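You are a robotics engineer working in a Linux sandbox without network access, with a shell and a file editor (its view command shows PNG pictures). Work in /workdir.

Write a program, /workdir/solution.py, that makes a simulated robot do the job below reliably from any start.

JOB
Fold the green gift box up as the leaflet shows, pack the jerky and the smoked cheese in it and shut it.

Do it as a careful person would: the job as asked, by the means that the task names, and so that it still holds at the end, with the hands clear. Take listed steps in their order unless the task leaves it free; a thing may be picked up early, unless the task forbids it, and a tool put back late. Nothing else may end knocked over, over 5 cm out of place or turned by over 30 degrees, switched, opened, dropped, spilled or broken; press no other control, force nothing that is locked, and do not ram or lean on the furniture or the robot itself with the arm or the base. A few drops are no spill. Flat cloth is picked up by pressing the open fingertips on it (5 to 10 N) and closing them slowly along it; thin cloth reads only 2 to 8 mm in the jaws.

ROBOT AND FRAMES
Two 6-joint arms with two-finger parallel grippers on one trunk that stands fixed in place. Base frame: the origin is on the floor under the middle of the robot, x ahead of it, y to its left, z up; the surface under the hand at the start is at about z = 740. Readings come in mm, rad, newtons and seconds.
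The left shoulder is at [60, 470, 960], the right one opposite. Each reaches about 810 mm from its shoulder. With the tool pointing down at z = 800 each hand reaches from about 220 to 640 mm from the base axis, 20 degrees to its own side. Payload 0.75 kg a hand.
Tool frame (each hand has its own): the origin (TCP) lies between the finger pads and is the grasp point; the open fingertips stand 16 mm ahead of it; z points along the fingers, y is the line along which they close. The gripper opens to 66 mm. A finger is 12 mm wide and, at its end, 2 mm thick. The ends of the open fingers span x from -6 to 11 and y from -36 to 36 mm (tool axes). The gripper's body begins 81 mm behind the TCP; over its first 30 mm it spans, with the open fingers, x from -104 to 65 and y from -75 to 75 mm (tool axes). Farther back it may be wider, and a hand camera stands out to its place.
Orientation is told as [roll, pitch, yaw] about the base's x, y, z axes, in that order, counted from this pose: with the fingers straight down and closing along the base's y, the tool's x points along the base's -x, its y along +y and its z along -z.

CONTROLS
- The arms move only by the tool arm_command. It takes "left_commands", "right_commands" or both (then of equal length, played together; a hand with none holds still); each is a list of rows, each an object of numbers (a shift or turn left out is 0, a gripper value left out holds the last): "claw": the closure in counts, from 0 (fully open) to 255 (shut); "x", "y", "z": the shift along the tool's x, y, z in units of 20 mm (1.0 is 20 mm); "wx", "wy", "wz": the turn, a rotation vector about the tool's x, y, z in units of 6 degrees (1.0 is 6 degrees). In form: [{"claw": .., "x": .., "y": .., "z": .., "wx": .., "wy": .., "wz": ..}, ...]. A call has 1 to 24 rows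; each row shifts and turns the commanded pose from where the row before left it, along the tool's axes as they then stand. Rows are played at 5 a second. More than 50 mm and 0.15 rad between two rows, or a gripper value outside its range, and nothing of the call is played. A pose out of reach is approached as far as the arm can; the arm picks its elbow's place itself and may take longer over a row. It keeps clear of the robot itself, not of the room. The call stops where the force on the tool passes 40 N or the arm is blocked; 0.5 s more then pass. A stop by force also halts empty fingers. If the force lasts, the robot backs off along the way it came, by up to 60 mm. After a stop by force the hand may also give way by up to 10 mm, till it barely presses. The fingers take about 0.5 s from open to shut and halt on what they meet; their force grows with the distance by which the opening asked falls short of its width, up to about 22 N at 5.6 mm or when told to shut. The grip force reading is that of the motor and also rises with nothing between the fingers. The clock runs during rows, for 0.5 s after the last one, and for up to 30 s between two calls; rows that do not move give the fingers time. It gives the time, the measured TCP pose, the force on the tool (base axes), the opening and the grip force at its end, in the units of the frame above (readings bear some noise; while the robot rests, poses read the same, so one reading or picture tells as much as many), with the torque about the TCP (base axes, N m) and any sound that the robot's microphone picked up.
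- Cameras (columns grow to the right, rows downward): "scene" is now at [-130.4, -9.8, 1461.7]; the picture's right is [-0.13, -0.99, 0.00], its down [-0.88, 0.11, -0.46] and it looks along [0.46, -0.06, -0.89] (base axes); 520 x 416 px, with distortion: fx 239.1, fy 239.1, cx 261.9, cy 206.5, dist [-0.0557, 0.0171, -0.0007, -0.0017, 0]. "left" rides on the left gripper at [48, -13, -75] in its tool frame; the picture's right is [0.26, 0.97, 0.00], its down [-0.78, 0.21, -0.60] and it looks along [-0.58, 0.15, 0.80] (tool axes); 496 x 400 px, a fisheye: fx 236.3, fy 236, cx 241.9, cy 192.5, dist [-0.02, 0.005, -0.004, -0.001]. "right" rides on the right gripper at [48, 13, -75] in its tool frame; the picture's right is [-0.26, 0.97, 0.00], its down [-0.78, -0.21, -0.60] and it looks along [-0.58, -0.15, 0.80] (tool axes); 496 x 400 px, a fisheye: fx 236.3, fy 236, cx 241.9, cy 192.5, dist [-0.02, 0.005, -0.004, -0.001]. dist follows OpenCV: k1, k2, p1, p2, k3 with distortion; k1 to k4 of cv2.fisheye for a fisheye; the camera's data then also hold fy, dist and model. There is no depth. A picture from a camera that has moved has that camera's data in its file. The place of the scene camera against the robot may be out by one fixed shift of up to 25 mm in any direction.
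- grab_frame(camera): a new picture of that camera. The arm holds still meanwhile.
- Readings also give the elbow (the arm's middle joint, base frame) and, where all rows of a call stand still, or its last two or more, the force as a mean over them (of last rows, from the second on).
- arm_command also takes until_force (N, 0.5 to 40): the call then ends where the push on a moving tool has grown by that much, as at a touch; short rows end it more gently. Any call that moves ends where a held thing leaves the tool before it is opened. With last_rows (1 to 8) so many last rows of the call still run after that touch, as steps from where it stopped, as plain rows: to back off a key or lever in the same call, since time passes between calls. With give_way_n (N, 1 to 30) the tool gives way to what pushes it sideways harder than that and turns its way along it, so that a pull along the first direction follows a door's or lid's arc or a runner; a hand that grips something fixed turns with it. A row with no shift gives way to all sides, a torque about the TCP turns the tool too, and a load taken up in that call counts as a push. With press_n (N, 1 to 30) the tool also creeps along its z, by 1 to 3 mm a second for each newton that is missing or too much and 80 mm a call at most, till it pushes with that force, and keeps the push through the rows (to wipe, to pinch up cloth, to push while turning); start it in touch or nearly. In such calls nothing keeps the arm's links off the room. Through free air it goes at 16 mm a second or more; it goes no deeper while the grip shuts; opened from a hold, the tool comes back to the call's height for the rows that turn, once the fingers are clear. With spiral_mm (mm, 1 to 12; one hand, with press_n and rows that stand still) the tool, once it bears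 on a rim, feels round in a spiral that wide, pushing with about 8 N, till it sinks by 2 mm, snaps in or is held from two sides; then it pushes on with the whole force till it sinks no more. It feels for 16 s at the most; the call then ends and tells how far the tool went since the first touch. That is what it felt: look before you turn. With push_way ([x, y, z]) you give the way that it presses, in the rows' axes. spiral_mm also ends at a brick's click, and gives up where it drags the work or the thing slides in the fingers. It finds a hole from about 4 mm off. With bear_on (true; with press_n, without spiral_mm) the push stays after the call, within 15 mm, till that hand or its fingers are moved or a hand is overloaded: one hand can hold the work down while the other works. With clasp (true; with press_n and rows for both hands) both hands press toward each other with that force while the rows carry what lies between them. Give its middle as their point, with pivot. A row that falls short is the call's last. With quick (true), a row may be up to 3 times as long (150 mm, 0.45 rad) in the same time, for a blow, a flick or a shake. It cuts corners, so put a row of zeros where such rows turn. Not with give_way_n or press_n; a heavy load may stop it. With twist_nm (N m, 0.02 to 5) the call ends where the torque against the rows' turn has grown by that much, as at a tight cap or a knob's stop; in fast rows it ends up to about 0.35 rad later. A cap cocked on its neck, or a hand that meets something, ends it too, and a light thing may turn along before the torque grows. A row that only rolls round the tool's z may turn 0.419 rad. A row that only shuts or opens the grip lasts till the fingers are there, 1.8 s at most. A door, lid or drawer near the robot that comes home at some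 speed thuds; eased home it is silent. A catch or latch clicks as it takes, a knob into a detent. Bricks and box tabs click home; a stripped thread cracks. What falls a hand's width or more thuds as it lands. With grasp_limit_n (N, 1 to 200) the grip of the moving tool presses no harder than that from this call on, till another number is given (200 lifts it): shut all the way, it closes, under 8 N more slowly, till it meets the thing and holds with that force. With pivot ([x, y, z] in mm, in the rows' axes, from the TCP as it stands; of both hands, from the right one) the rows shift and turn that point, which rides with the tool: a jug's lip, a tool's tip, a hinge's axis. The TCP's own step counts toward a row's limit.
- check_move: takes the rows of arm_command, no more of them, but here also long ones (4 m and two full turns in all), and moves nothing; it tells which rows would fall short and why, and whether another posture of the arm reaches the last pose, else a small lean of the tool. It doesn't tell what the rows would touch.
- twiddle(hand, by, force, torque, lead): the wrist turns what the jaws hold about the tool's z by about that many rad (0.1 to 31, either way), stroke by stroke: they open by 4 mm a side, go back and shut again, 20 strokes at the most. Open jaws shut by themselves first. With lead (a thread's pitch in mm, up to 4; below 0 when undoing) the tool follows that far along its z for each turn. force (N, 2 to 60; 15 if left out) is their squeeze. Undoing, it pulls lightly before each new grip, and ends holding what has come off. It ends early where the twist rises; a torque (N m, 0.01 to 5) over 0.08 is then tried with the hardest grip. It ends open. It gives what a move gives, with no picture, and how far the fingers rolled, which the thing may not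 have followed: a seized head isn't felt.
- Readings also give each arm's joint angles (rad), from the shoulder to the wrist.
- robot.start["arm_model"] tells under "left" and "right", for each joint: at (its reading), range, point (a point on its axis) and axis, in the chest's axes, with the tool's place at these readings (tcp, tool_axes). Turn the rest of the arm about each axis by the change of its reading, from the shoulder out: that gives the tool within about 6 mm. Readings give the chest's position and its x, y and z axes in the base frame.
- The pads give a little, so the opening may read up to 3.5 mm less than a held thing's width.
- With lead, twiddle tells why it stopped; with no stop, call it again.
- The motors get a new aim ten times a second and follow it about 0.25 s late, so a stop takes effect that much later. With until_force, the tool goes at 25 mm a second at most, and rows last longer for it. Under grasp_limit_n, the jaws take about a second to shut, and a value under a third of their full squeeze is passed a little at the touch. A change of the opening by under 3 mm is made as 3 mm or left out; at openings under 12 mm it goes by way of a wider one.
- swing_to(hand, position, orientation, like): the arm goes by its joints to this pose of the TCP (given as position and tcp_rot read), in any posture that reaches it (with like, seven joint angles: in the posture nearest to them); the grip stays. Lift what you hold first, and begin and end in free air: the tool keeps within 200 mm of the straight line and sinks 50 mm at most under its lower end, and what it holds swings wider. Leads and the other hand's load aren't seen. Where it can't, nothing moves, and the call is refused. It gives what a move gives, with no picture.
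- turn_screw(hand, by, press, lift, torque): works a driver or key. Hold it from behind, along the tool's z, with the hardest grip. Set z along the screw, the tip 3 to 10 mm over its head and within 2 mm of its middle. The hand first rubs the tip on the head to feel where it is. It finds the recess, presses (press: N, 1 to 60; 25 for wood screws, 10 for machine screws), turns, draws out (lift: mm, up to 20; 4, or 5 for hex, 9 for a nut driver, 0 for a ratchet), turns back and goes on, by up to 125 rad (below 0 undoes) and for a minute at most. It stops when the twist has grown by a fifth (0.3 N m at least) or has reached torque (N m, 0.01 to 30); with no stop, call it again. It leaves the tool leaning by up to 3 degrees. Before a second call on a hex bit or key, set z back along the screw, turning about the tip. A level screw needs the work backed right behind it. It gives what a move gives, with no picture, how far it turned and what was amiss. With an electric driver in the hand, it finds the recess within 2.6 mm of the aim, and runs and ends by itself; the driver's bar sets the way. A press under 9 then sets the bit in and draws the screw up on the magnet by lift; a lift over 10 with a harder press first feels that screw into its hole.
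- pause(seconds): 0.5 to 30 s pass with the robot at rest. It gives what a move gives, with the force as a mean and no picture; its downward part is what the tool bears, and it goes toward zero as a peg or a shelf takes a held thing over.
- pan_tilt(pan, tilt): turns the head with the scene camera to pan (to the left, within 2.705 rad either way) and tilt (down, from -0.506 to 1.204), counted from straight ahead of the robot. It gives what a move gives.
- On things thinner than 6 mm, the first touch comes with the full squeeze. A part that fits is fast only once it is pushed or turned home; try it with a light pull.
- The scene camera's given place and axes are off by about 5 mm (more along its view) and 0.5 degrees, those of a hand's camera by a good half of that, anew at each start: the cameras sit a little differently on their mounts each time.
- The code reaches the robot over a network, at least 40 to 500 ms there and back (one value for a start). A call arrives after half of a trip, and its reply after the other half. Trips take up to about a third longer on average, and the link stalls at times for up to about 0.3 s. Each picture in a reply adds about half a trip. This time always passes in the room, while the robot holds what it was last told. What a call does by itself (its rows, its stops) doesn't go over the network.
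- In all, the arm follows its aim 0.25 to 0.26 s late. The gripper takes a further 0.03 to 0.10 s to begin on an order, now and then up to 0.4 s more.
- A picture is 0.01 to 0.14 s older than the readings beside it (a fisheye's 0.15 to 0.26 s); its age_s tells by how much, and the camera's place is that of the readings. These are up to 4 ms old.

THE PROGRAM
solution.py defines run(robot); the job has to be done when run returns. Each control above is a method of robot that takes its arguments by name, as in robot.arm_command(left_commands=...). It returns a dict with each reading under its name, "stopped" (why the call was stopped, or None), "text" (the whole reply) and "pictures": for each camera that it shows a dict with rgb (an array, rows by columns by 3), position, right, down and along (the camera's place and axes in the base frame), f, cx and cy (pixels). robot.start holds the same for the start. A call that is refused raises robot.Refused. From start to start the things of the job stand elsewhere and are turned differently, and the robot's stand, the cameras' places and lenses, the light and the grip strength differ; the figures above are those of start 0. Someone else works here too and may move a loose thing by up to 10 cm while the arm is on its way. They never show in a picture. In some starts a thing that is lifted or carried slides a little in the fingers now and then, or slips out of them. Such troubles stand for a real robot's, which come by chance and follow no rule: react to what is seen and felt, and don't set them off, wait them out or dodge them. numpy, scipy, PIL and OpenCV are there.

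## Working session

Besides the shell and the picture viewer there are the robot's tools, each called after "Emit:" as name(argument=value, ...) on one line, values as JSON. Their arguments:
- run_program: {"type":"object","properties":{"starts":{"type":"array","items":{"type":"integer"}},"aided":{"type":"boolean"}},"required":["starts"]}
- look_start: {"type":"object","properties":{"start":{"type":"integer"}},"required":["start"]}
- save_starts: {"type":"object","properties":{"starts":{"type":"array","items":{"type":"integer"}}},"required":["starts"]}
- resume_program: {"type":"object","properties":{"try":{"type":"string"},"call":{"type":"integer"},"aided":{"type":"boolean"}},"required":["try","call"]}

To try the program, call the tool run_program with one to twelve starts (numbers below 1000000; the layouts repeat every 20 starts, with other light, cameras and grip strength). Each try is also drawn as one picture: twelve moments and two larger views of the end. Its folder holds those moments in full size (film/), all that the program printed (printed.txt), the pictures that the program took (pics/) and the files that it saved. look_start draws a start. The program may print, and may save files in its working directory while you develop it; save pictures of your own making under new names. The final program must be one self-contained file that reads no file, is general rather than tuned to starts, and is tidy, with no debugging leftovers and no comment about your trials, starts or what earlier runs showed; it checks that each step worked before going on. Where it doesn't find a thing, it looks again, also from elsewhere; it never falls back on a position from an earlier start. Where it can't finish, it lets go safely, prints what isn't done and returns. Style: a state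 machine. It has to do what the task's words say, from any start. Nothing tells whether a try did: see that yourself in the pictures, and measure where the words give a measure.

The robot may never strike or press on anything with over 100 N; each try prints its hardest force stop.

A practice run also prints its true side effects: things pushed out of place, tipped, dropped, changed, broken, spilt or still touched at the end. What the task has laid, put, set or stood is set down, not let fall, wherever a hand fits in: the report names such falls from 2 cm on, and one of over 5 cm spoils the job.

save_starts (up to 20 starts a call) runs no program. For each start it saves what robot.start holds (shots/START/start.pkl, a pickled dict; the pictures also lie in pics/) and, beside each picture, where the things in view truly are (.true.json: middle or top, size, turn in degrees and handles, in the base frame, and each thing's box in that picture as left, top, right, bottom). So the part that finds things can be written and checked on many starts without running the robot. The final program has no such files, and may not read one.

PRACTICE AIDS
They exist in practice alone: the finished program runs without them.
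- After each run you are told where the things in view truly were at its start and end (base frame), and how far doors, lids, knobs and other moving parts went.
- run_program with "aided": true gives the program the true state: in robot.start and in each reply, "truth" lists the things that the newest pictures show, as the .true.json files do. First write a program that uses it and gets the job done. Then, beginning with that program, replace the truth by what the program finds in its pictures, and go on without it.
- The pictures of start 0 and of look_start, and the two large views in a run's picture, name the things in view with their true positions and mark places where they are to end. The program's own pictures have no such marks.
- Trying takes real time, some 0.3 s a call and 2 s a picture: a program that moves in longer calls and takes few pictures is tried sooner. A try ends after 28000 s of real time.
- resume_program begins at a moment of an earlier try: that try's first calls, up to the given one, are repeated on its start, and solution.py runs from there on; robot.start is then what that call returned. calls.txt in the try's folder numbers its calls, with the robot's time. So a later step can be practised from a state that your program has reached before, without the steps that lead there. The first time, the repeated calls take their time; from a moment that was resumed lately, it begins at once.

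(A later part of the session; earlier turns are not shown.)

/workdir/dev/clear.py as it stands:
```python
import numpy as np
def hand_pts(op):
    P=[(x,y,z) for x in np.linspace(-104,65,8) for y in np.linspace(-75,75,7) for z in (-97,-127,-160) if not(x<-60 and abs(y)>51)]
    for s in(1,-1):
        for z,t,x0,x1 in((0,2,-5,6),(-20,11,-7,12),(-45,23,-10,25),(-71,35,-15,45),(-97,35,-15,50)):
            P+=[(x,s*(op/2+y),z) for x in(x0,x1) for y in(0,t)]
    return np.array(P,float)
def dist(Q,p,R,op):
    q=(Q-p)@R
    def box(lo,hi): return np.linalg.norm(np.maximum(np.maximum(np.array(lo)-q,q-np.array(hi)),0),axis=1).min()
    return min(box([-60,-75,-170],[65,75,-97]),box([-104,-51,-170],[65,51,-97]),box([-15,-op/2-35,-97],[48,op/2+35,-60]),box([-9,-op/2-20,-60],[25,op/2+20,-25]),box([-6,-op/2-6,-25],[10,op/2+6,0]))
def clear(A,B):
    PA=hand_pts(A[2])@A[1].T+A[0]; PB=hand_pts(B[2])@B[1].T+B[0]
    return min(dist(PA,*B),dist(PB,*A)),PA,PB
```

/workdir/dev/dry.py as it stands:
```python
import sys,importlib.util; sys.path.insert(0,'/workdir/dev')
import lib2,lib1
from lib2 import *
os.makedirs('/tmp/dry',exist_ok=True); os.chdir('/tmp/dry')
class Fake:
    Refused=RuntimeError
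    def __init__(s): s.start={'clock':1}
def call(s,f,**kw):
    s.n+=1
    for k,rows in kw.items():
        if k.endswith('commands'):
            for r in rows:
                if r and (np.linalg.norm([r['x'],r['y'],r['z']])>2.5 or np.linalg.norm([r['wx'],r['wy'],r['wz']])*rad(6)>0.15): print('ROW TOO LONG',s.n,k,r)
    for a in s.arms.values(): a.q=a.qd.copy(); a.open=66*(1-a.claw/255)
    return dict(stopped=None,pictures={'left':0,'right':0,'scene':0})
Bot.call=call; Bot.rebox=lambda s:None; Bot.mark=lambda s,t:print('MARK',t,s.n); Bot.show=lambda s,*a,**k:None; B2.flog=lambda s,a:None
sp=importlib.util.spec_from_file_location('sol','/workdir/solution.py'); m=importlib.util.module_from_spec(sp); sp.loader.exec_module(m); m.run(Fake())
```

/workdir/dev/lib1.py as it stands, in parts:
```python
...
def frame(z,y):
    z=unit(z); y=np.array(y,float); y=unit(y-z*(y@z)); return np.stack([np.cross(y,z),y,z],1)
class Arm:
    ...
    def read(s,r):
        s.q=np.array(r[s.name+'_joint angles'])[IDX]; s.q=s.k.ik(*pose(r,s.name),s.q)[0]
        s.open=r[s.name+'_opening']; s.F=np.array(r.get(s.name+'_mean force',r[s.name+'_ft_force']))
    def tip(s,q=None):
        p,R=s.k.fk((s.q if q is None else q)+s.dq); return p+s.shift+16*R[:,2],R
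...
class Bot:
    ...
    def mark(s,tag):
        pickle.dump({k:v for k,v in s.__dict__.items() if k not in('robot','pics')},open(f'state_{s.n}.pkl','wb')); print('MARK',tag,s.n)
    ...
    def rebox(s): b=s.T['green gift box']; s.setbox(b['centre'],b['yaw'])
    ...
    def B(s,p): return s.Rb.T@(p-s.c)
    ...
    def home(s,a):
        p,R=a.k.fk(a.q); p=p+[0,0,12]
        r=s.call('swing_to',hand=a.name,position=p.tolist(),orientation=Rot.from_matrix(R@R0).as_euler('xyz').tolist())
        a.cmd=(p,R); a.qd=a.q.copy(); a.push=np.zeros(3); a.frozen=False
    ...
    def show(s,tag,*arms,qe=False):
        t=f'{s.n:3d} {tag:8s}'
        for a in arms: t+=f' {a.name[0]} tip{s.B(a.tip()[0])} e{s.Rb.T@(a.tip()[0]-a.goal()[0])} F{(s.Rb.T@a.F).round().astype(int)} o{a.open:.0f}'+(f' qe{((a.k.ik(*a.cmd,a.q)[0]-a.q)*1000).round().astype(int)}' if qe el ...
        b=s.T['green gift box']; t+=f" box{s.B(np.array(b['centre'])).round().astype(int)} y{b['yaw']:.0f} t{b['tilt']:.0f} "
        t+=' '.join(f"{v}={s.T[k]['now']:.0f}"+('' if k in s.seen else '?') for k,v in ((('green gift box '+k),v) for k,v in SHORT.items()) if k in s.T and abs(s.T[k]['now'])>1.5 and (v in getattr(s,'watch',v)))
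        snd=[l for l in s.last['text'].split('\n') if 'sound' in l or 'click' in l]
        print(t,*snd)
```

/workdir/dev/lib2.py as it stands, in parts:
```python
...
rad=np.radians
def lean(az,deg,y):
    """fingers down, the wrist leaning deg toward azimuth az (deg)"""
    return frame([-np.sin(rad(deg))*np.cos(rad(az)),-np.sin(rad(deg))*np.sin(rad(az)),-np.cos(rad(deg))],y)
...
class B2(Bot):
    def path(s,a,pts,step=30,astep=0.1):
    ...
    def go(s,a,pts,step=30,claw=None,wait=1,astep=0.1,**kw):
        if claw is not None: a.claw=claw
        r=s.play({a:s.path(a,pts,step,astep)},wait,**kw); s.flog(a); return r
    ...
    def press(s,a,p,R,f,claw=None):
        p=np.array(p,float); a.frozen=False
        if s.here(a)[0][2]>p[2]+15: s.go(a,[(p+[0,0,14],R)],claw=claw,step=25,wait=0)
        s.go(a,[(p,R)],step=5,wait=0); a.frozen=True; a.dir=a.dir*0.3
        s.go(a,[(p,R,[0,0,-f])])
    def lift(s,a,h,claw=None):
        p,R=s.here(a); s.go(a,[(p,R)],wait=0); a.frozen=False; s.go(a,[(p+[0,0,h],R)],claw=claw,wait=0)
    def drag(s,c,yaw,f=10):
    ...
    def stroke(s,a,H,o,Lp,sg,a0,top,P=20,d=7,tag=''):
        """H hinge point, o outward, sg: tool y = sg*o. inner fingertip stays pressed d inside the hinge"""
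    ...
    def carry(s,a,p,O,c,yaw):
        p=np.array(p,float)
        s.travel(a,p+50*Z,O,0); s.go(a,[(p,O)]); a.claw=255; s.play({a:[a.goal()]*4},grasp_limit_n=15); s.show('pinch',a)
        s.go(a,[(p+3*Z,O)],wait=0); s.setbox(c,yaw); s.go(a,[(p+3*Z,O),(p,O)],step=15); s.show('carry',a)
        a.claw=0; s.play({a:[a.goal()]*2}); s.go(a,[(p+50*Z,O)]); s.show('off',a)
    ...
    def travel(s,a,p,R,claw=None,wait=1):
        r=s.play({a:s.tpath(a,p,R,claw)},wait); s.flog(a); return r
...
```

```bash
cd /workdir && head -15 $(ls -d runs/* | tail -1)/printed.txt
```

```text
149 pre      r tip[   5.  -193.9   11.1] e[ 0.  -1.3  1. ] F[-4 -8  8] o25 box[0 0 1] y-1 t0 Ls=78 Rs=76 LFe=76 RFe=74 I=9
150 ramp     r tip[   5.  -142.4   52.7] e[-0.  -1.7 -2.2] F[ 1 -2 -8] o26 box[0 0 1] y-1 t0 Ls=78 Rs=76 LFe=76 RFe=74 F=22 T=7 I=18
151 pinch    r tip[   5.1 -149.1   45.3] e[ 0.1  0.9 -0.5] F[3 5 1] o2 box[0 0 1] y-1 t0 Ls=78 Rs=76 LFe=76 RFe=74 F=25 T=5 I=16
152 down     r tip[   5.1 -157.5   16.7] e[ 0.1 -0.3 -0.1] F[-2 -3 15] o3 box[0 0 1] y-1 t0 Ls=78 Rs=76 LFe=76 RFe=74 T=7 I=30
153 turn     r tip[   6.4 -138.9   26.8] e[1.4 1.6 3.3] F[-3 -8 15] o2 box[0 0 1] y-1 t0 Ls=78 Rs=76 LFe=76 RFe=74 T=3 I=86
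154 hoist    r tip[   6.6 -122.1   67.1] e[ 1.6 -0.5 -0.8] F[ -7 -20   1] o2 box[0 0 1] y-1 t0 Ls=78 Rs=76 LFe=76 RFe=74 F=42 T=4 I=45
156 open     r tip[   6.6 -127.    37.2] e[ 1.6 -3.3 -1.7] F[ -8 -17   2] o34 box[0 0 1] y-1 t0 Ls=78 Rs=76 LFe=76 RFe=74 F=19 T=3 I=56
158 push     r tip[   6.2 -110.3   22.6] e[ 1.2 -6.2 -6.5] F[7 6 0] o36 box[0 1 1] y-1 t0 Ls=78 Rs=76 LFe=76 RFe=75 F=8 T=10 I=127
159 back     r tip[   4.6 -111.7   48.9] e[-0.4 -0.3 -1.4] F[ 7 15 -4] o66 box[0 1 1] y-1 t0 Ls=78 Rs=76 LFe=76 RFe=75 F=17 I=72
MARK hooked 159
160 pre      r tip[   0.8 -133.2   27.3] e[ 0.8 -1.9 -0.6] F[0 3 4] o66 box[0 0 1] y-1 t0 Ls=78 Rs=76 LFe=76 RFe=75 F=17 I=72
161 raise    r tip[ -1.9 -88.9  49.3] e[-1.9 -0.3 -2. ] F[ 0 -3 -4] o66 box[0 0 1] y-1 t0 Ls=78 Rs=76 LFe=76 RFe=75 F=39 I=72
162 raise    r tip[ -2.4 -66.   66.7] e[-2.4 -1.4 -3. ] F[ -6 -13   2] o66 box[0 0 1] y-1 t0 Ls=74 Rs=73 LFe=86 RFe=85 F=78 I=72
163 over     r tip[ -2.2 -62.9  57.5] e[-2.2  3.9  5.2] F[ -6 -11   7] o54 box[0 0 1] y-1 t0 Ls=74 Rs=73 LFe=90 RFe=92 F=87 I=73
164 over     r tip[ -1.1 -58.8  54.7] e[-1.1  7.2 13.3] F[ -7 -14  11] o49 box[0 0 1] y-1 t0 Ls=75 Rs=74 LFe=99 RFe=102 F=93 T=3 I=73
```

```bash
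cd /workdir
for r in 010 011 012 013 014 015 016 017 018; do echo == $r; grep -hE 's=1[0-9][0-9]|s=[78][0-9]' runs/${r}_start0/printed.txt | cut -c1-170 | head -14; done
```

```text
== 010
== 011
== 012
== 013
 34 sweep    r tip[ 57.6 -52.   37. ] e[15.2 -7.   0.7] F[12 10 -2] o66 box[-2 -4  1] y-1 t0 Rs=84
 40 sweep    r tip[ 43.9 -51.3  26.8] e[21.  -6.3  6.8] F[7 2 7] o66 box[-2 -5  1] y-2 t0 Rs=107
== 014
 43 sweep    r tip[ 46.1 -47.6  31.8] e[-2.5 -2.6 -6.4] F[14 11 -6] o66 box[-1 -1  1] y-2 t0 Rs=104
 44 held     r tip[ 43.7 -48.5  33.4] e[-4.9 -3.5 -4.8] F[ 9  5 -4] o66 box[-3 -1  1] y-3 t0 Rs=104
 46 sweep    r tip[ 31.  -46.6  28.1] e[ 0.2 -1.6 -2.7] F[12 11 -3] o66 box[-4 -2  1] y-4 t0 Rs=125
 48 sweep    r tip[ 26.4 -43.9  22.9] e[7.2 1.1 7.3] F[ 5  3 12] o66 box[-4 -2  1] y-4 t0 Rs=137 RFe=-5 RBe=-5
 49 back     r tip[106.8 -47.6  63.9] e[ 0.8 -2.6 -1.1] F[-7 -6 -1] o66 box[-4 -2  1] y-4 t0 Rs=73 RFe=-1 RBe=-1
 50 sweep    r tip[ 31.4 -42.9  16.9] e[14.9  2.1 13.9] F[ 4  3 18] o66 box[-4 -2  1] y-4 t0 Rs=139 RFe=-8 RBe=-8
 52 back     r tip[108.  -47.9  65.2] e[ 2.  -2.9  0.2] F[-7 -7 -2] o66 box[-6 -3  1] y-5 t0 Rs=78 RFe=-1 RBe=-1
 53 sweep    r tip[ 35.1 -43.5  11.9] e[18.3  1.5 15.3] F[ 0 -3 18] o66 box[-6 -3  1] y-5 t0 Rs=138 RFe=-8 RBe=-8
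 55 back     r tip[107.6 -46.8  69.4] e[ 1.6 -1.8  4.4] F[-11 -11   0] o66 box[-7 -4  1] y-6 t0 Rs=80 RFe=-1 RBe=-1
 56 wait     r tip[109.5 -46.4  69.6] e[ 3.5 -1.4  4.6] F[-3 -3  1] o66 box[-7 -4  1] y-6 t0 Rs=80 RFe=-1 RBe=-1
== 015
== 016
== 017
== 018
 23 sweep    l tip[22.9 41.5 27.9] e[-3.1 -3.5  1.4] F[ 7 -2  5] o66 box[-2  0  1] y3 t0 Rs=137 RFe=-5 RBe=-5
 24 back     l tip[77.3 42.7 67.6] e[-0.1 -2.3 -0.6] F[-1  0 -6] o66 box[-2  0  1] y3 t0 Rs=78 RFe=-1 RBe=-1
 30 pinch    l tip[84.4 27.2 25.9] e[-4.6 -2.8 -2.1] F[0 0 4] o2 box[-3  0  1] y2 t0 Rs=88 RFe=-1 RBe=-1
 32 carry    l tip[86.4 27.5 26.4] e[-2.6 -2.5 -1.6] F[-8  4  2] o2 box[ 1 -2  2] y0 t0 Rs=89 RFe=-1 RBe=-1
 34 off      l tip[87.7 28.5 77. ] e[-1.3 -1.5 -1. ] F[ 0 -1 -6] o66 box[ 1 -2  2] y0 t0 Rs=78 RFe=-1 RBe=-1
 39 hold     r tip[  0.  -52.7   4.2] e[0.  2.3 1.2] F[ 5 10 19] o0 box[1 2 1] y0 t0 Rs=78 RFe=-1 RBe=-1
 42 press    l tip[-111.6   42.3    2. ] e[-0.1 -2.7  0.1] F[1 0 4] o66 box[0 0 1] y0 t0 Rs=78 RFe=-1 RBe=-1
 43 close    l tip[-114.1   42.4    2.2] e[-5.  -2.6  0.2] F[-4  2  9] o54 box[0 0 1] y0 t0 Ls=1 Rs=78 RFe=-1 RBe=-1
 44 roll     l tip[-112.4   42.2   13.6] e[-6.7 -2.8 -1.5] F[-14  12  17] o50 box[0 0 1] y0 t0 Ls=26 Rs=78 RFe=-1 RBe=-1
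 45 open     l tip[-120.    41.     2.1] e[-8.5 -4.   0.3] F[-6 -2 15] o64 box[ 0 -1  1] y0 t0 Ls=7 Rs=78 RFe=-1 RBe=-1
 46 close    l tip[-114.5   41.6    2.1] e[-6.  -3.4  0.1] F[-6  2 10] o50 box[ 0 -1  1] y0 t0 Ls=8 Rs=78 RFe=-1 RBe=-1
 47 roll     l tip[-106.5   34.    17.7] e[ -6.  -11.   -2.5] F[-22  16  17] o23 box[10 -8  1] y0 t0 Ls=12 Rs=78 RFe=-1 RBe=-1
 48 open     l tip[-116.9   34.1    1.8] e[ -5.4 -10.9  -0. ] F[-2 -8  8] o65 box[10 -9  1] y0 t0 Ls=1 Rs=78 RFe=-1 RBe=-1
 50 sweep    l tip[-40.5  36.3  50.3] e[14.5 -8.7 13.1] F[-6  5  2] o66 box[10 -9  1] y0 t0 Ls=8 Rs=78 RFe=-1 RBe=-1
```

```bash
cd /workdir
cat >> dev/lib2.py <<'E'
    def sweep(s,a,H,o,Lp,sg,a0,top=152,hold=3):
        O=frame(-Z,sg*o); r=Lp-13
        def P(al,k=1):
            t=rad(al); n=-np.sin(t)*o+np.cos(t)*Z; f=k*np.interp(al,[a0,a0+10,90,132,150],[1,3,3,5,9])
            if al<=90: p=(Lp*np.cos(t)+1.5)*o+max(3,Lp*np.sin(t)-13)*Z; F=-f*o
            else: p=r*(np.cos(t)*o+np.sin(t)*Z)+1.5*Z-1.5*n; F=f*n
            return (H+p-33*o,O,F)
        def angle():
            p=s.B(a.tip()[0])+33*o-H-1.5*Z; return np.degrees(np.arctan2(p[2],p@o)+np.arcsin(1.5/np.hypot(p[2],p@o))),np.hypot(p[2],p@o)
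        a.frozen=False
        s.go(a,[P(x) for x in np.linspace(a0,90,8)],step=10); s.show('sweep',a)
        s.go(a,[P(x) for x in np.linspace(100,top-3,5)],step=10); aim=top-3
        for i in range(3):
            e=top-angle()[0]; s.show('at %.0f r%.0f'%angle(),a)
            if e<1.5: break
            aim+=e; s.go(a,[P(aim)])
        s.call('pause',seconds=hold); s.show('at %.0f r%.0f'%angle(),a)
        s.go(a,[P(x,0) for x in (130,110,90)]+[(H+(Lp*.3-33)*o+(Lp+15)*Z,O)],step=15); s.show('back',a)
E
cat > solution.py <<'E'
import sys; sys.path.insert(0,'/workdir/dev')
from lib2 import *
def run(robot):
    b=B2(robot,pickle.load(open('/workdir/dev/cal0.pkl','rb'))); L,R=b.L,b.R
    b.home(L); b.home(R); Y=140
    b.drag([335,Y],0); b.rebox(); b.mark('dragged')
    H=np.array([0,-141.3,0]); b.travel(R,[0,-400,130],lean(-90,15,V),255)
    b.travel(L,H+[0,-26,90],frame(-Z,V),0)
    b.stroke(L,H,-V,50.2,-1,0,30,P=18,d=8); b.rebox(); b.stroke(L,H,-V,50.2,-1,7,42,P=18,d=8); b.lift(L,80); b.rebox(); b.mark('strip')
    Hd=lean(-100,35,V)
    for su in (1,-1):
        o=su*U; H=o*86.5+50*V; sg=-su
        b.travel(L,H+25*o+90*Z,frame(-Z,sg*o),0)
        b.travel(R,[0,-65,70],Hd); b.press(R,[0,-65,3],Hd,20); b.show('hold',R); b.rebox()
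        b.stroke(L,H,o,53.2,sg,0,24,P=18); b.stroke(L,H,o,53.2,sg,11,36,P=18); b.mark('strokes')
        b.sweep(L,H,o,53.2,sg,25); b.lift(R,60); b.rebox(); b.mark('side')
        b.travel(R,[0,-165,70],Hd); b.carry(L,[su*87,30,28],frame(-Z,-su*U*(1 if su>0 else -1)),[383 if su>0 else 338,Y],0); b.rebox(); b.mark('carried')
E
python3 - <<'E'
s=open('/workdir/dev/dry.py').read()
s=s.replace("    def __init__(s): s.start={'clock':1}","""    def __init__(s):
        s.start={'clock':1}
        if len(sys.argv)>1:
            s.start=pickle.load(open('/workdir/runs/004_start0/log.pkl','rb'))[0][3]; s.start['truth']=[{'name':'green gift box','centre':[338,16,741],'yaw':1}]""")
open('/workdir/dev/dry.py','w').write(s)
E
python3 dev/dry.py 0
```

```text
MARK dragged 7
MARK strip 24Traceback (most recent call last):
  File "/workdir/dev/dry.py", line 20, in <module>
    sp=importlib.util.spec_from_file_location('sol','/workdir/solution.py'); m=importlib.util.module_from_spec(sp); sp.loader.exec_module(m); m.run(Fake())
                                                                                                                                              ~~~~~^^^^^^^^
  File "/workdir/solution.py", line 15, in run
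    b.stroke(L,H,o,53.2,sg,0,24,P=18); b.stroke(L,H,o,53.2,sg,11,36,P=18); b.mark('strokes')
                                       ~~~~~~~~^^^^^^^^^^^^^^^^^^^^^^^^^^
  File "/workdir/dev/lib2.py", line 63, in stroke
    s.play({a:[S(p,G(p)) for p in np.linspace(-2,top,int(top/4)+2)[1:]]},wait=3); s.show('roll',a)
    ~~~~~~^^^^^^^^^^^^^^^^^^^^^^^^^^^^^^^^^^^^^^^^^^^^^^^^^^^^^^^^^^^^^^^^^^^^^^
  File "/workdir/dev/lib1.py", line 75, in play
    for a,P in paths.items(): rows[a.name+'_commands'].append(a.row(*P[j]) if j<len(P) else {})
                                                              ~~~~~^^^^^^^
  File "/workdir/dev/lib1.py", line 24, in row
    if e>8: raise RuntimeError(f'UNREACH {s.name} {p} {e}')
            ^^^^^^^^^^^^^^^^^^^^^^^^^^^^^^^^^^^^^^^^^^^^^^^
RuntimeError: UNREACH left [439.3 190.  756.4] 12.59644006177963
```

```bash
cd /workdir; ls; ls dev; cat solution.py
```

```text
dev
fit004.pkl
m_left.png
m_scene_a.png
m_scene_b.png
mosaic.png
pics
runs
shots
solution.py
start0
v.png
__pycache__
an1.py
an2.py
an3.py
an4.py
an5.py
an6.py
an7.py
an8.py
an9.py
cal0.pkl
cal0.py
cam.py
clear.py
dry.py
geo.py
lib0.py
lib1.py
lib2.py
mont.py
resume.txt
s1.py
stage_front.py
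stage_sides_ears.py
import sys; sys.path.insert(0,'/workdir/dev')
from lib2 import *
def run(robot):
    b=B2(robot,pickle.load(open('/workdir/dev/cal0.pkl','rb'))); L,R=b.L,b.R
    b.home(L); b.home(R); Y=140
    b.drag([335,Y],0); b.rebox(); b.mark('dragged')
    H=np.array([0,-141.3,0]); b.travel(R,[0,-400,130],lean(-90,15,V),255)
    b.travel(L,H+[0,-26,90],frame(-Z,V),0)
    b.stroke(L,H,-V,50.2,-1,0,30,P=18,d=8); b.rebox(); b.stroke(L,H,-V,50.2,-1,7,42,P=18,d=8); b.lift(L,80); b.rebox(); b.mark('strip')
    Hd=lean(-100,35,V)
    for su in (1,-1):
        o=su*U; H=o*86.5+50*V; sg=-su
        b.travel(L,H+25*o+90*Z,frame(-Z,sg*o),0)
        b.travel(R,[0,-65,70],Hd); b.press(R,[0,-65,3],Hd,20); b.show('hold',R); b.rebox()
        b.stroke(L,H,o,53.2,sg,0,24,P=18); b.stroke(L,H,o,53.2,sg,11,36,P=18); b.mark('strokes')
        b.sweep(L,H,o,53.2,sg,25); b.lift(R,60); b.rebox(); b.mark('side')
        b.travel(R,[0,-165,70],Hd); b.carry(L,[su*87,30,28],frame(-Z,-su*U*(1 if su>0 else -1)),[383 if su>0 else 338,Y],0); b.rebox(); b.mark('carried')
```

```bash
cd /workdir; cat dev/lib0.py dev/lib1.py
```

```text
import numpy as np, os, sys, json, pickle
from scipy.spatial.transform import Rotation as Rot
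R0=np.diag([-1.,1,-1])
def pose(r,h):
    return np.array(r[h+'_position'],float), Rot.from_euler('xyz',r[h+'_tcp_rot']).as_matrix()@R0
def ori(r,p,y): return Rot.from_euler('xyz',[r,p,y],degrees=True).as_matrix()@R0
def rows_to(p0,R0_,p1,R1,step=40,astep=0.13):
    rv=Rot.from_matrix(R0_.T@R1).as_rotvec()
    n=int(max(1,np.ceil(np.linalg.norm(p1-p0)/step),np.ceil(np.linalg.norm(rv)/astep)))
    rows=[];R=R0_.copy()
    for i in range(n):
        d=R.T@(p1-p0)/n/20; w=np.degrees(rv/n)/6
        rows.append(dict(x=d[0],y=d[1],z=d[2],wx=w[0],wy=w[1],wz=w[2]))
        R=R@Rot.from_rotvec(rv/n).as_matrix()
    return [{k:float(v) for k,v in r.items()} for r in rows]
IDX=[0,1,3,4,5,6]
class Kin:
    def __init__(s,m):
        s.at=np.array(m['at'])[IDX]; s.pt=np.array(m['point'])[IDX]+[0,0,960]; s.ax=np.array(m['axis'])[IDX]
        s.ax/=np.linalg.norm(s.ax,axis=1)[:,None]
        s.rng=np.array(m['range'])[IDX]; s.p=np.array(m['tcp'])+[0,0,960]
        U,_,V=np.linalg.svd(np.array(m['tool_axes']).T); s.R=U@V
    def fk(s,q,jac=False):
        R=np.eye(3);t=np.zeros(3);A=[];P=[]
        for a,p,d in zip(s.ax,s.pt,q-s.at):
            A.append(R@a);P.append(R@p+t)
            K=np.array([[0,-a[2],a[1]],[a[2],0,-a[0]],[-a[1],a[0],0]])
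            Q=np.eye(3)+np.sin(d)*K+(1-np.cos(d))*K@K
            t=t+R@(p-Q@p);R=R@Q
        p=R@s.p+t;R=R@s.R
        if not jac: return p,R
        A=np.array(A);P=np.array(P)
        return p,R,np.vstack([np.cross(A,p-P).T,A.T]),P
    def ik(s,p,R,q,it=60):
        q=np.array(q,float);W=np.array([1,1,1,200,200,200.])
        for i in range(it):
            p0,R0_,J,_=s.fk(q,True)
            e=np.r_[p-p0,Rot.from_matrix(R@R0_.T).as_rotvec()]*W
            if np.linalg.norm(e)<0.01:break
            J=J*W[:,None]
            d=np.linalg.solve(J.T@J+np.eye(6)*(4+np.linalg.norm(e)*10),J.T@e)
            q=np.clip(q+d/max(1,np.abs(d).max()/0.3),s.rng[:,0],s.rng[:,1])
        return q,np.linalg.norm(e)
from lib0 import *
from clear import clear
from scipy.spatial.transform import Slerp
np.set_printoptions(precision=1,suppress=True,linewidth=200)
KP=np.array([43,265,227,78,37,10.4])
FRIC=np.array([4,11.5,9,2,2,4])*1e-3
SHORT={'left side':'Ls','right side':'Rs','left front ear':'LFe','right front ear':'RFe','left back ear':'LBe','right back ear':'RBe','front wall':'F','wall top':'T','inner wall':'I','back wall':'B','lid':'Lid','left lid wing':'Lw','right lid wing':'Rw','lid flap':'Fl'}
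def unit(v): v=np.array(v,float); return v/np.linalg.norm(v)
def frame(z,y):
    z=unit(z); y=np.array(y,float); y=unit(y-z*(y@z)); return np.stack([np.cross(y,z),y,z],1)
class Arm:
    def __init__(s,name,r,model,cal):
        s.name=name; s.k=Kin(model); s.dq=cal[:6]; s.shift=cal[12:15]
        s.read(r); s.cmd=pose(r,name); s.qd=s.q.copy(); s.dir=np.zeros(6); s.bias=np.array([0,-5.5,0,0,0,0])*1e-3; s.claw=0; s.push=np.zeros(3)
    def read(s,r):
        s.q=np.array(r[s.name+'_joint angles'])[IDX]; s.q=s.k.ik(*pose(r,s.name),s.q)[0]
        s.open=r[s.name+'_opening']; s.F=np.array(r.get(s.name+'_mean force',r[s.name+'_ft_force']))
    def tip(s,q=None):
        p,R=s.k.fk((s.q if q is None else q)+s.dq); return p+s.shift+16*R[:,2],R
    def goal(s): return s.tip(s.qd)
    def row(s,p,R,push=None,claw=None):
        if push is not None: s.push=np.array(push,float)
        q,e=s.k.ik(p-16*R[:,2]-s.shift,R,s.qd+s.dq); q=q-s.dq
        if e>8: raise RuntimeError(f'UNREACH {s.name} {p} {e}')
        d=q-s.qd; s.qd=q
        if not getattr(s,'frozen',False): s.dir=np.clip(s.dir+d/0.0015,-1,1)
        return s.row_q(claw)
    def sag(s,p,R,J,P):
        g=np.cross(J[3:].T,p-100*R[:,2]-P)[:,2]/100
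        e=g*[0,2.61,3.0,6.74,2.32,0]+s.dir*(np.array([4.6,.2,6.2,2.1,1.8,5.2])+np.abs(g)*[0,2.54,.51,0,0,0])
        e[1]+=2.6*np.cross(J[3:,1],P[2]-P[1])[2]/100
        return e*1e-3
    def row_q(s,claw=None):
        p,R,J,P=s.k.fk(s.qd,True); Jt=(J[:3]+np.cross(J[3:].T,16*R[:,2]).T)/1000
        p1,R1=s.k.fk(s.qd+s.sag(p,R,J,P)+Jt.T@s.push/KP); p0,R0_=s.cmd
        d=R0_.T@(p1-p0); w=Rot.from_matrix(R0_.T@R1).as_rotvec(); k=max(1,np.linalg.norm(d)/49,np.linalg.norm(w)/0.148); d=d/k; w=w/k
        s.cmd=(p0+R0_@d,R0_@Rot.from_rotvec(w).as_matrix()); d=d/20; w=np.degrees(w)/6
        if claw is not None: s.claw=claw
        return dict(x=float(d[0]),y=float(d[1]),z=float(d[2]),wx=float(w[0]),wy=float(w[1]),wz=float(w[2]),claw=float(s.claw))
def line(a,b,step,astep=0.1):
    rv=Rot.from_matrix(a[1].T@b[1]).as_rotvec()
    n=int(max(1,np.ceil(np.linalg.norm(b[0]-a[0])/step),np.ceil(np.linalg.norm(rv)/astep)))
    return [(a[0]+(b[0]-a[0])*t,a[1]@Rot.from_rotvec(rv*t).as_matrix()) for t in np.arange(1,n+1)/n]
class Bot:
    def __init__(s,robot,cal=None):
        s.robot=robot; r=robot.start; s.n=0; s.T={}; s.pics=[]
        if 'arm_model' in r and r['clock']==0:
            s.arms={h:Arm(h,r,r['arm_model'][h],cal[h]) for h in('left','right')}; s.truth(r)
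            b=s.T['green gift box']; s.setbox(b['centre'],b['yaw'])
        else:
            src=open('/workdir/dev/resume.txt').read().split()
            st=pickle.load(open(f'/workdir/runs/{src[0]}/state_{src[1]}.pkl','rb')); s.__dict__.update(st)
        s.L=s.arms['left']; s.R=s.arms['right']
    def mark(s,tag):
        pickle.dump({k:v for k,v in s.__dict__.items() if k not in('robot','pics')},open(f'state_{s.n}.pkl','wb')); print('MARK',tag,s.n)
    def setbox(s,c,yaw): s.c=np.array([c[0],c[1],740.]); s.Rb=Rot.from_euler('z',yaw,degrees=True).as_matrix()
    def rebox(s): b=s.T['green gift box']; s.setbox(b['centre'],b['yaw'])
    def W(s,p,R): return s.c+s.Rb@np.array(p,float), s.Rb@R
    def B(s,p): return s.Rb.T@(p-s.c)
    def truth(s,r):
        for t in r.get('truth',[]): s.T[t['name']]=t
        s.seen=[t['name'] for t in r.get('truth',[])]
    def call(s,f,**kw):
        r=getattr(s.robot,f)(**kw); s.n+=1; s.truth(r)
        if 'left_position' in r:
            for a in s.arms.values(): a.read(r)
            s.last=r
        return r
    def play(s,paths,wait=1,**kw):
        n=max(len(p) for p in paths.values())
        for i in range(0,n,21):
            m=min(21,n-i); rows={}
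            rows={a.name+'_commands':[] for a in paths}; worst=99; low=99
            for j in range(i,i+m):
                for a,P in paths.items(): rows[a.name+'_commands'].append(a.row(*P[j]) if j<len(P) else {})
                c,PA,PB=clear(*[(*a.goal(),66*(1-a.claw/255)) for a in s.arms.values()]); worst=min(worst,c); low=min(low,PA[:144,2].min()-740,PB[:144,2].min()-740)
            if worst<20 or low<20: print(f'CLEAR call {s.n+1} hands {worst:.0f} table {low:.0f}')
            if i+m==n:
                for a in paths: rows[a.name+'_commands']+=[a.row_q() for _ in range(wait)]
            r=s.call('arm_command',**rows,**kw)
            if r['stopped']:
                print('STOP',r['stopped'])
                for a in s.arms.values(): a.cmd=pose(r,a.name); a.qd=a.q.copy(); a.dir*=0; a.push=np.zeros(3); a.frozen=False
                break
        return r
    def go(s,a,pts,step=30,claw=None,wait=1,**kw):
        cur=a.goal(); P=[]
        f0=a.push
        for p,R,*f in pts:
            nx=s.W(p,R); Q=line(cur,nx,step); cur=nx
            f1=s.Rb@np.array(f[0],float) if f else np.zeros(3)
            Q+=[Q[-1]]*int(max(0,np.ceil(np.linalg.norm(f1-f0)/2.5)-len(Q)))
            P+=[(p,R,f0+(f1-f0)*(i+1)/len(Q)) for i,(p,R) in enumerate(Q)]; f0=f1
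        if claw is not None: a.claw=claw
        return s.play({a:P},wait,**kw)
    def trim(s,a,n=1):
        for i in range(n):
            s.call('pause',seconds=0.5)
            e=a.qd-a.q; a.bias+=e
            r=s.call('arm_command',**{a.name+'_commands':[a.row_q(),{},{}]})
    def home(s,a):
        p,R=a.k.fk(a.q); p=p+[0,0,12]
        r=s.call('swing_to',hand=a.name,position=p.tolist(),orientation=Rot.from_matrix(R@R0).as_euler('xyz').tolist())
        a.cmd=(p,R); a.qd=a.q.copy(); a.push=np.zeros(3); a.frozen=False
    def look(s,cam):
        r=s.call('grab_frame',camera=cam); return r['pictures'][cam]
    def show(s,tag,*arms,qe=False):
        t=f'{s.n:3d} {tag:8s}'
        for a in arms: t+=f' {a.name[0]} tip{s.B(a.tip()[0])} e{s.Rb.T@(a.tip()[0]-a.goal()[0])} F{(s.Rb.T@a.F).round().astype(int)} o{a.open:.0f}'+(f' qe{((a.k.ik(*a.cmd,a.q)[0]-a.q)*1000).round().astype(int)}' if qe else '')
        b=s.T['green gift box']; t+=f" box{s.B(np.array(b['centre'])).round().astype(int)} y{b['yaw']:.0f} t{b['tilt']:.0f} "
        t+=' '.join(f"{v}={s.T[k]['now']:.0f}"+('' if k in s.seen else '?') for k,v in ((('green gift box '+k),v) for k,v in SHORT.items()) if k in s.T and abs(s.T[k]['now'])>1.5 and (v in getattr(s,'watch',v)))
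        snd=[l for l in s.last['text'].split('\n') if 'sound' in l or 'click' in l]
        print(t,*snd)
```

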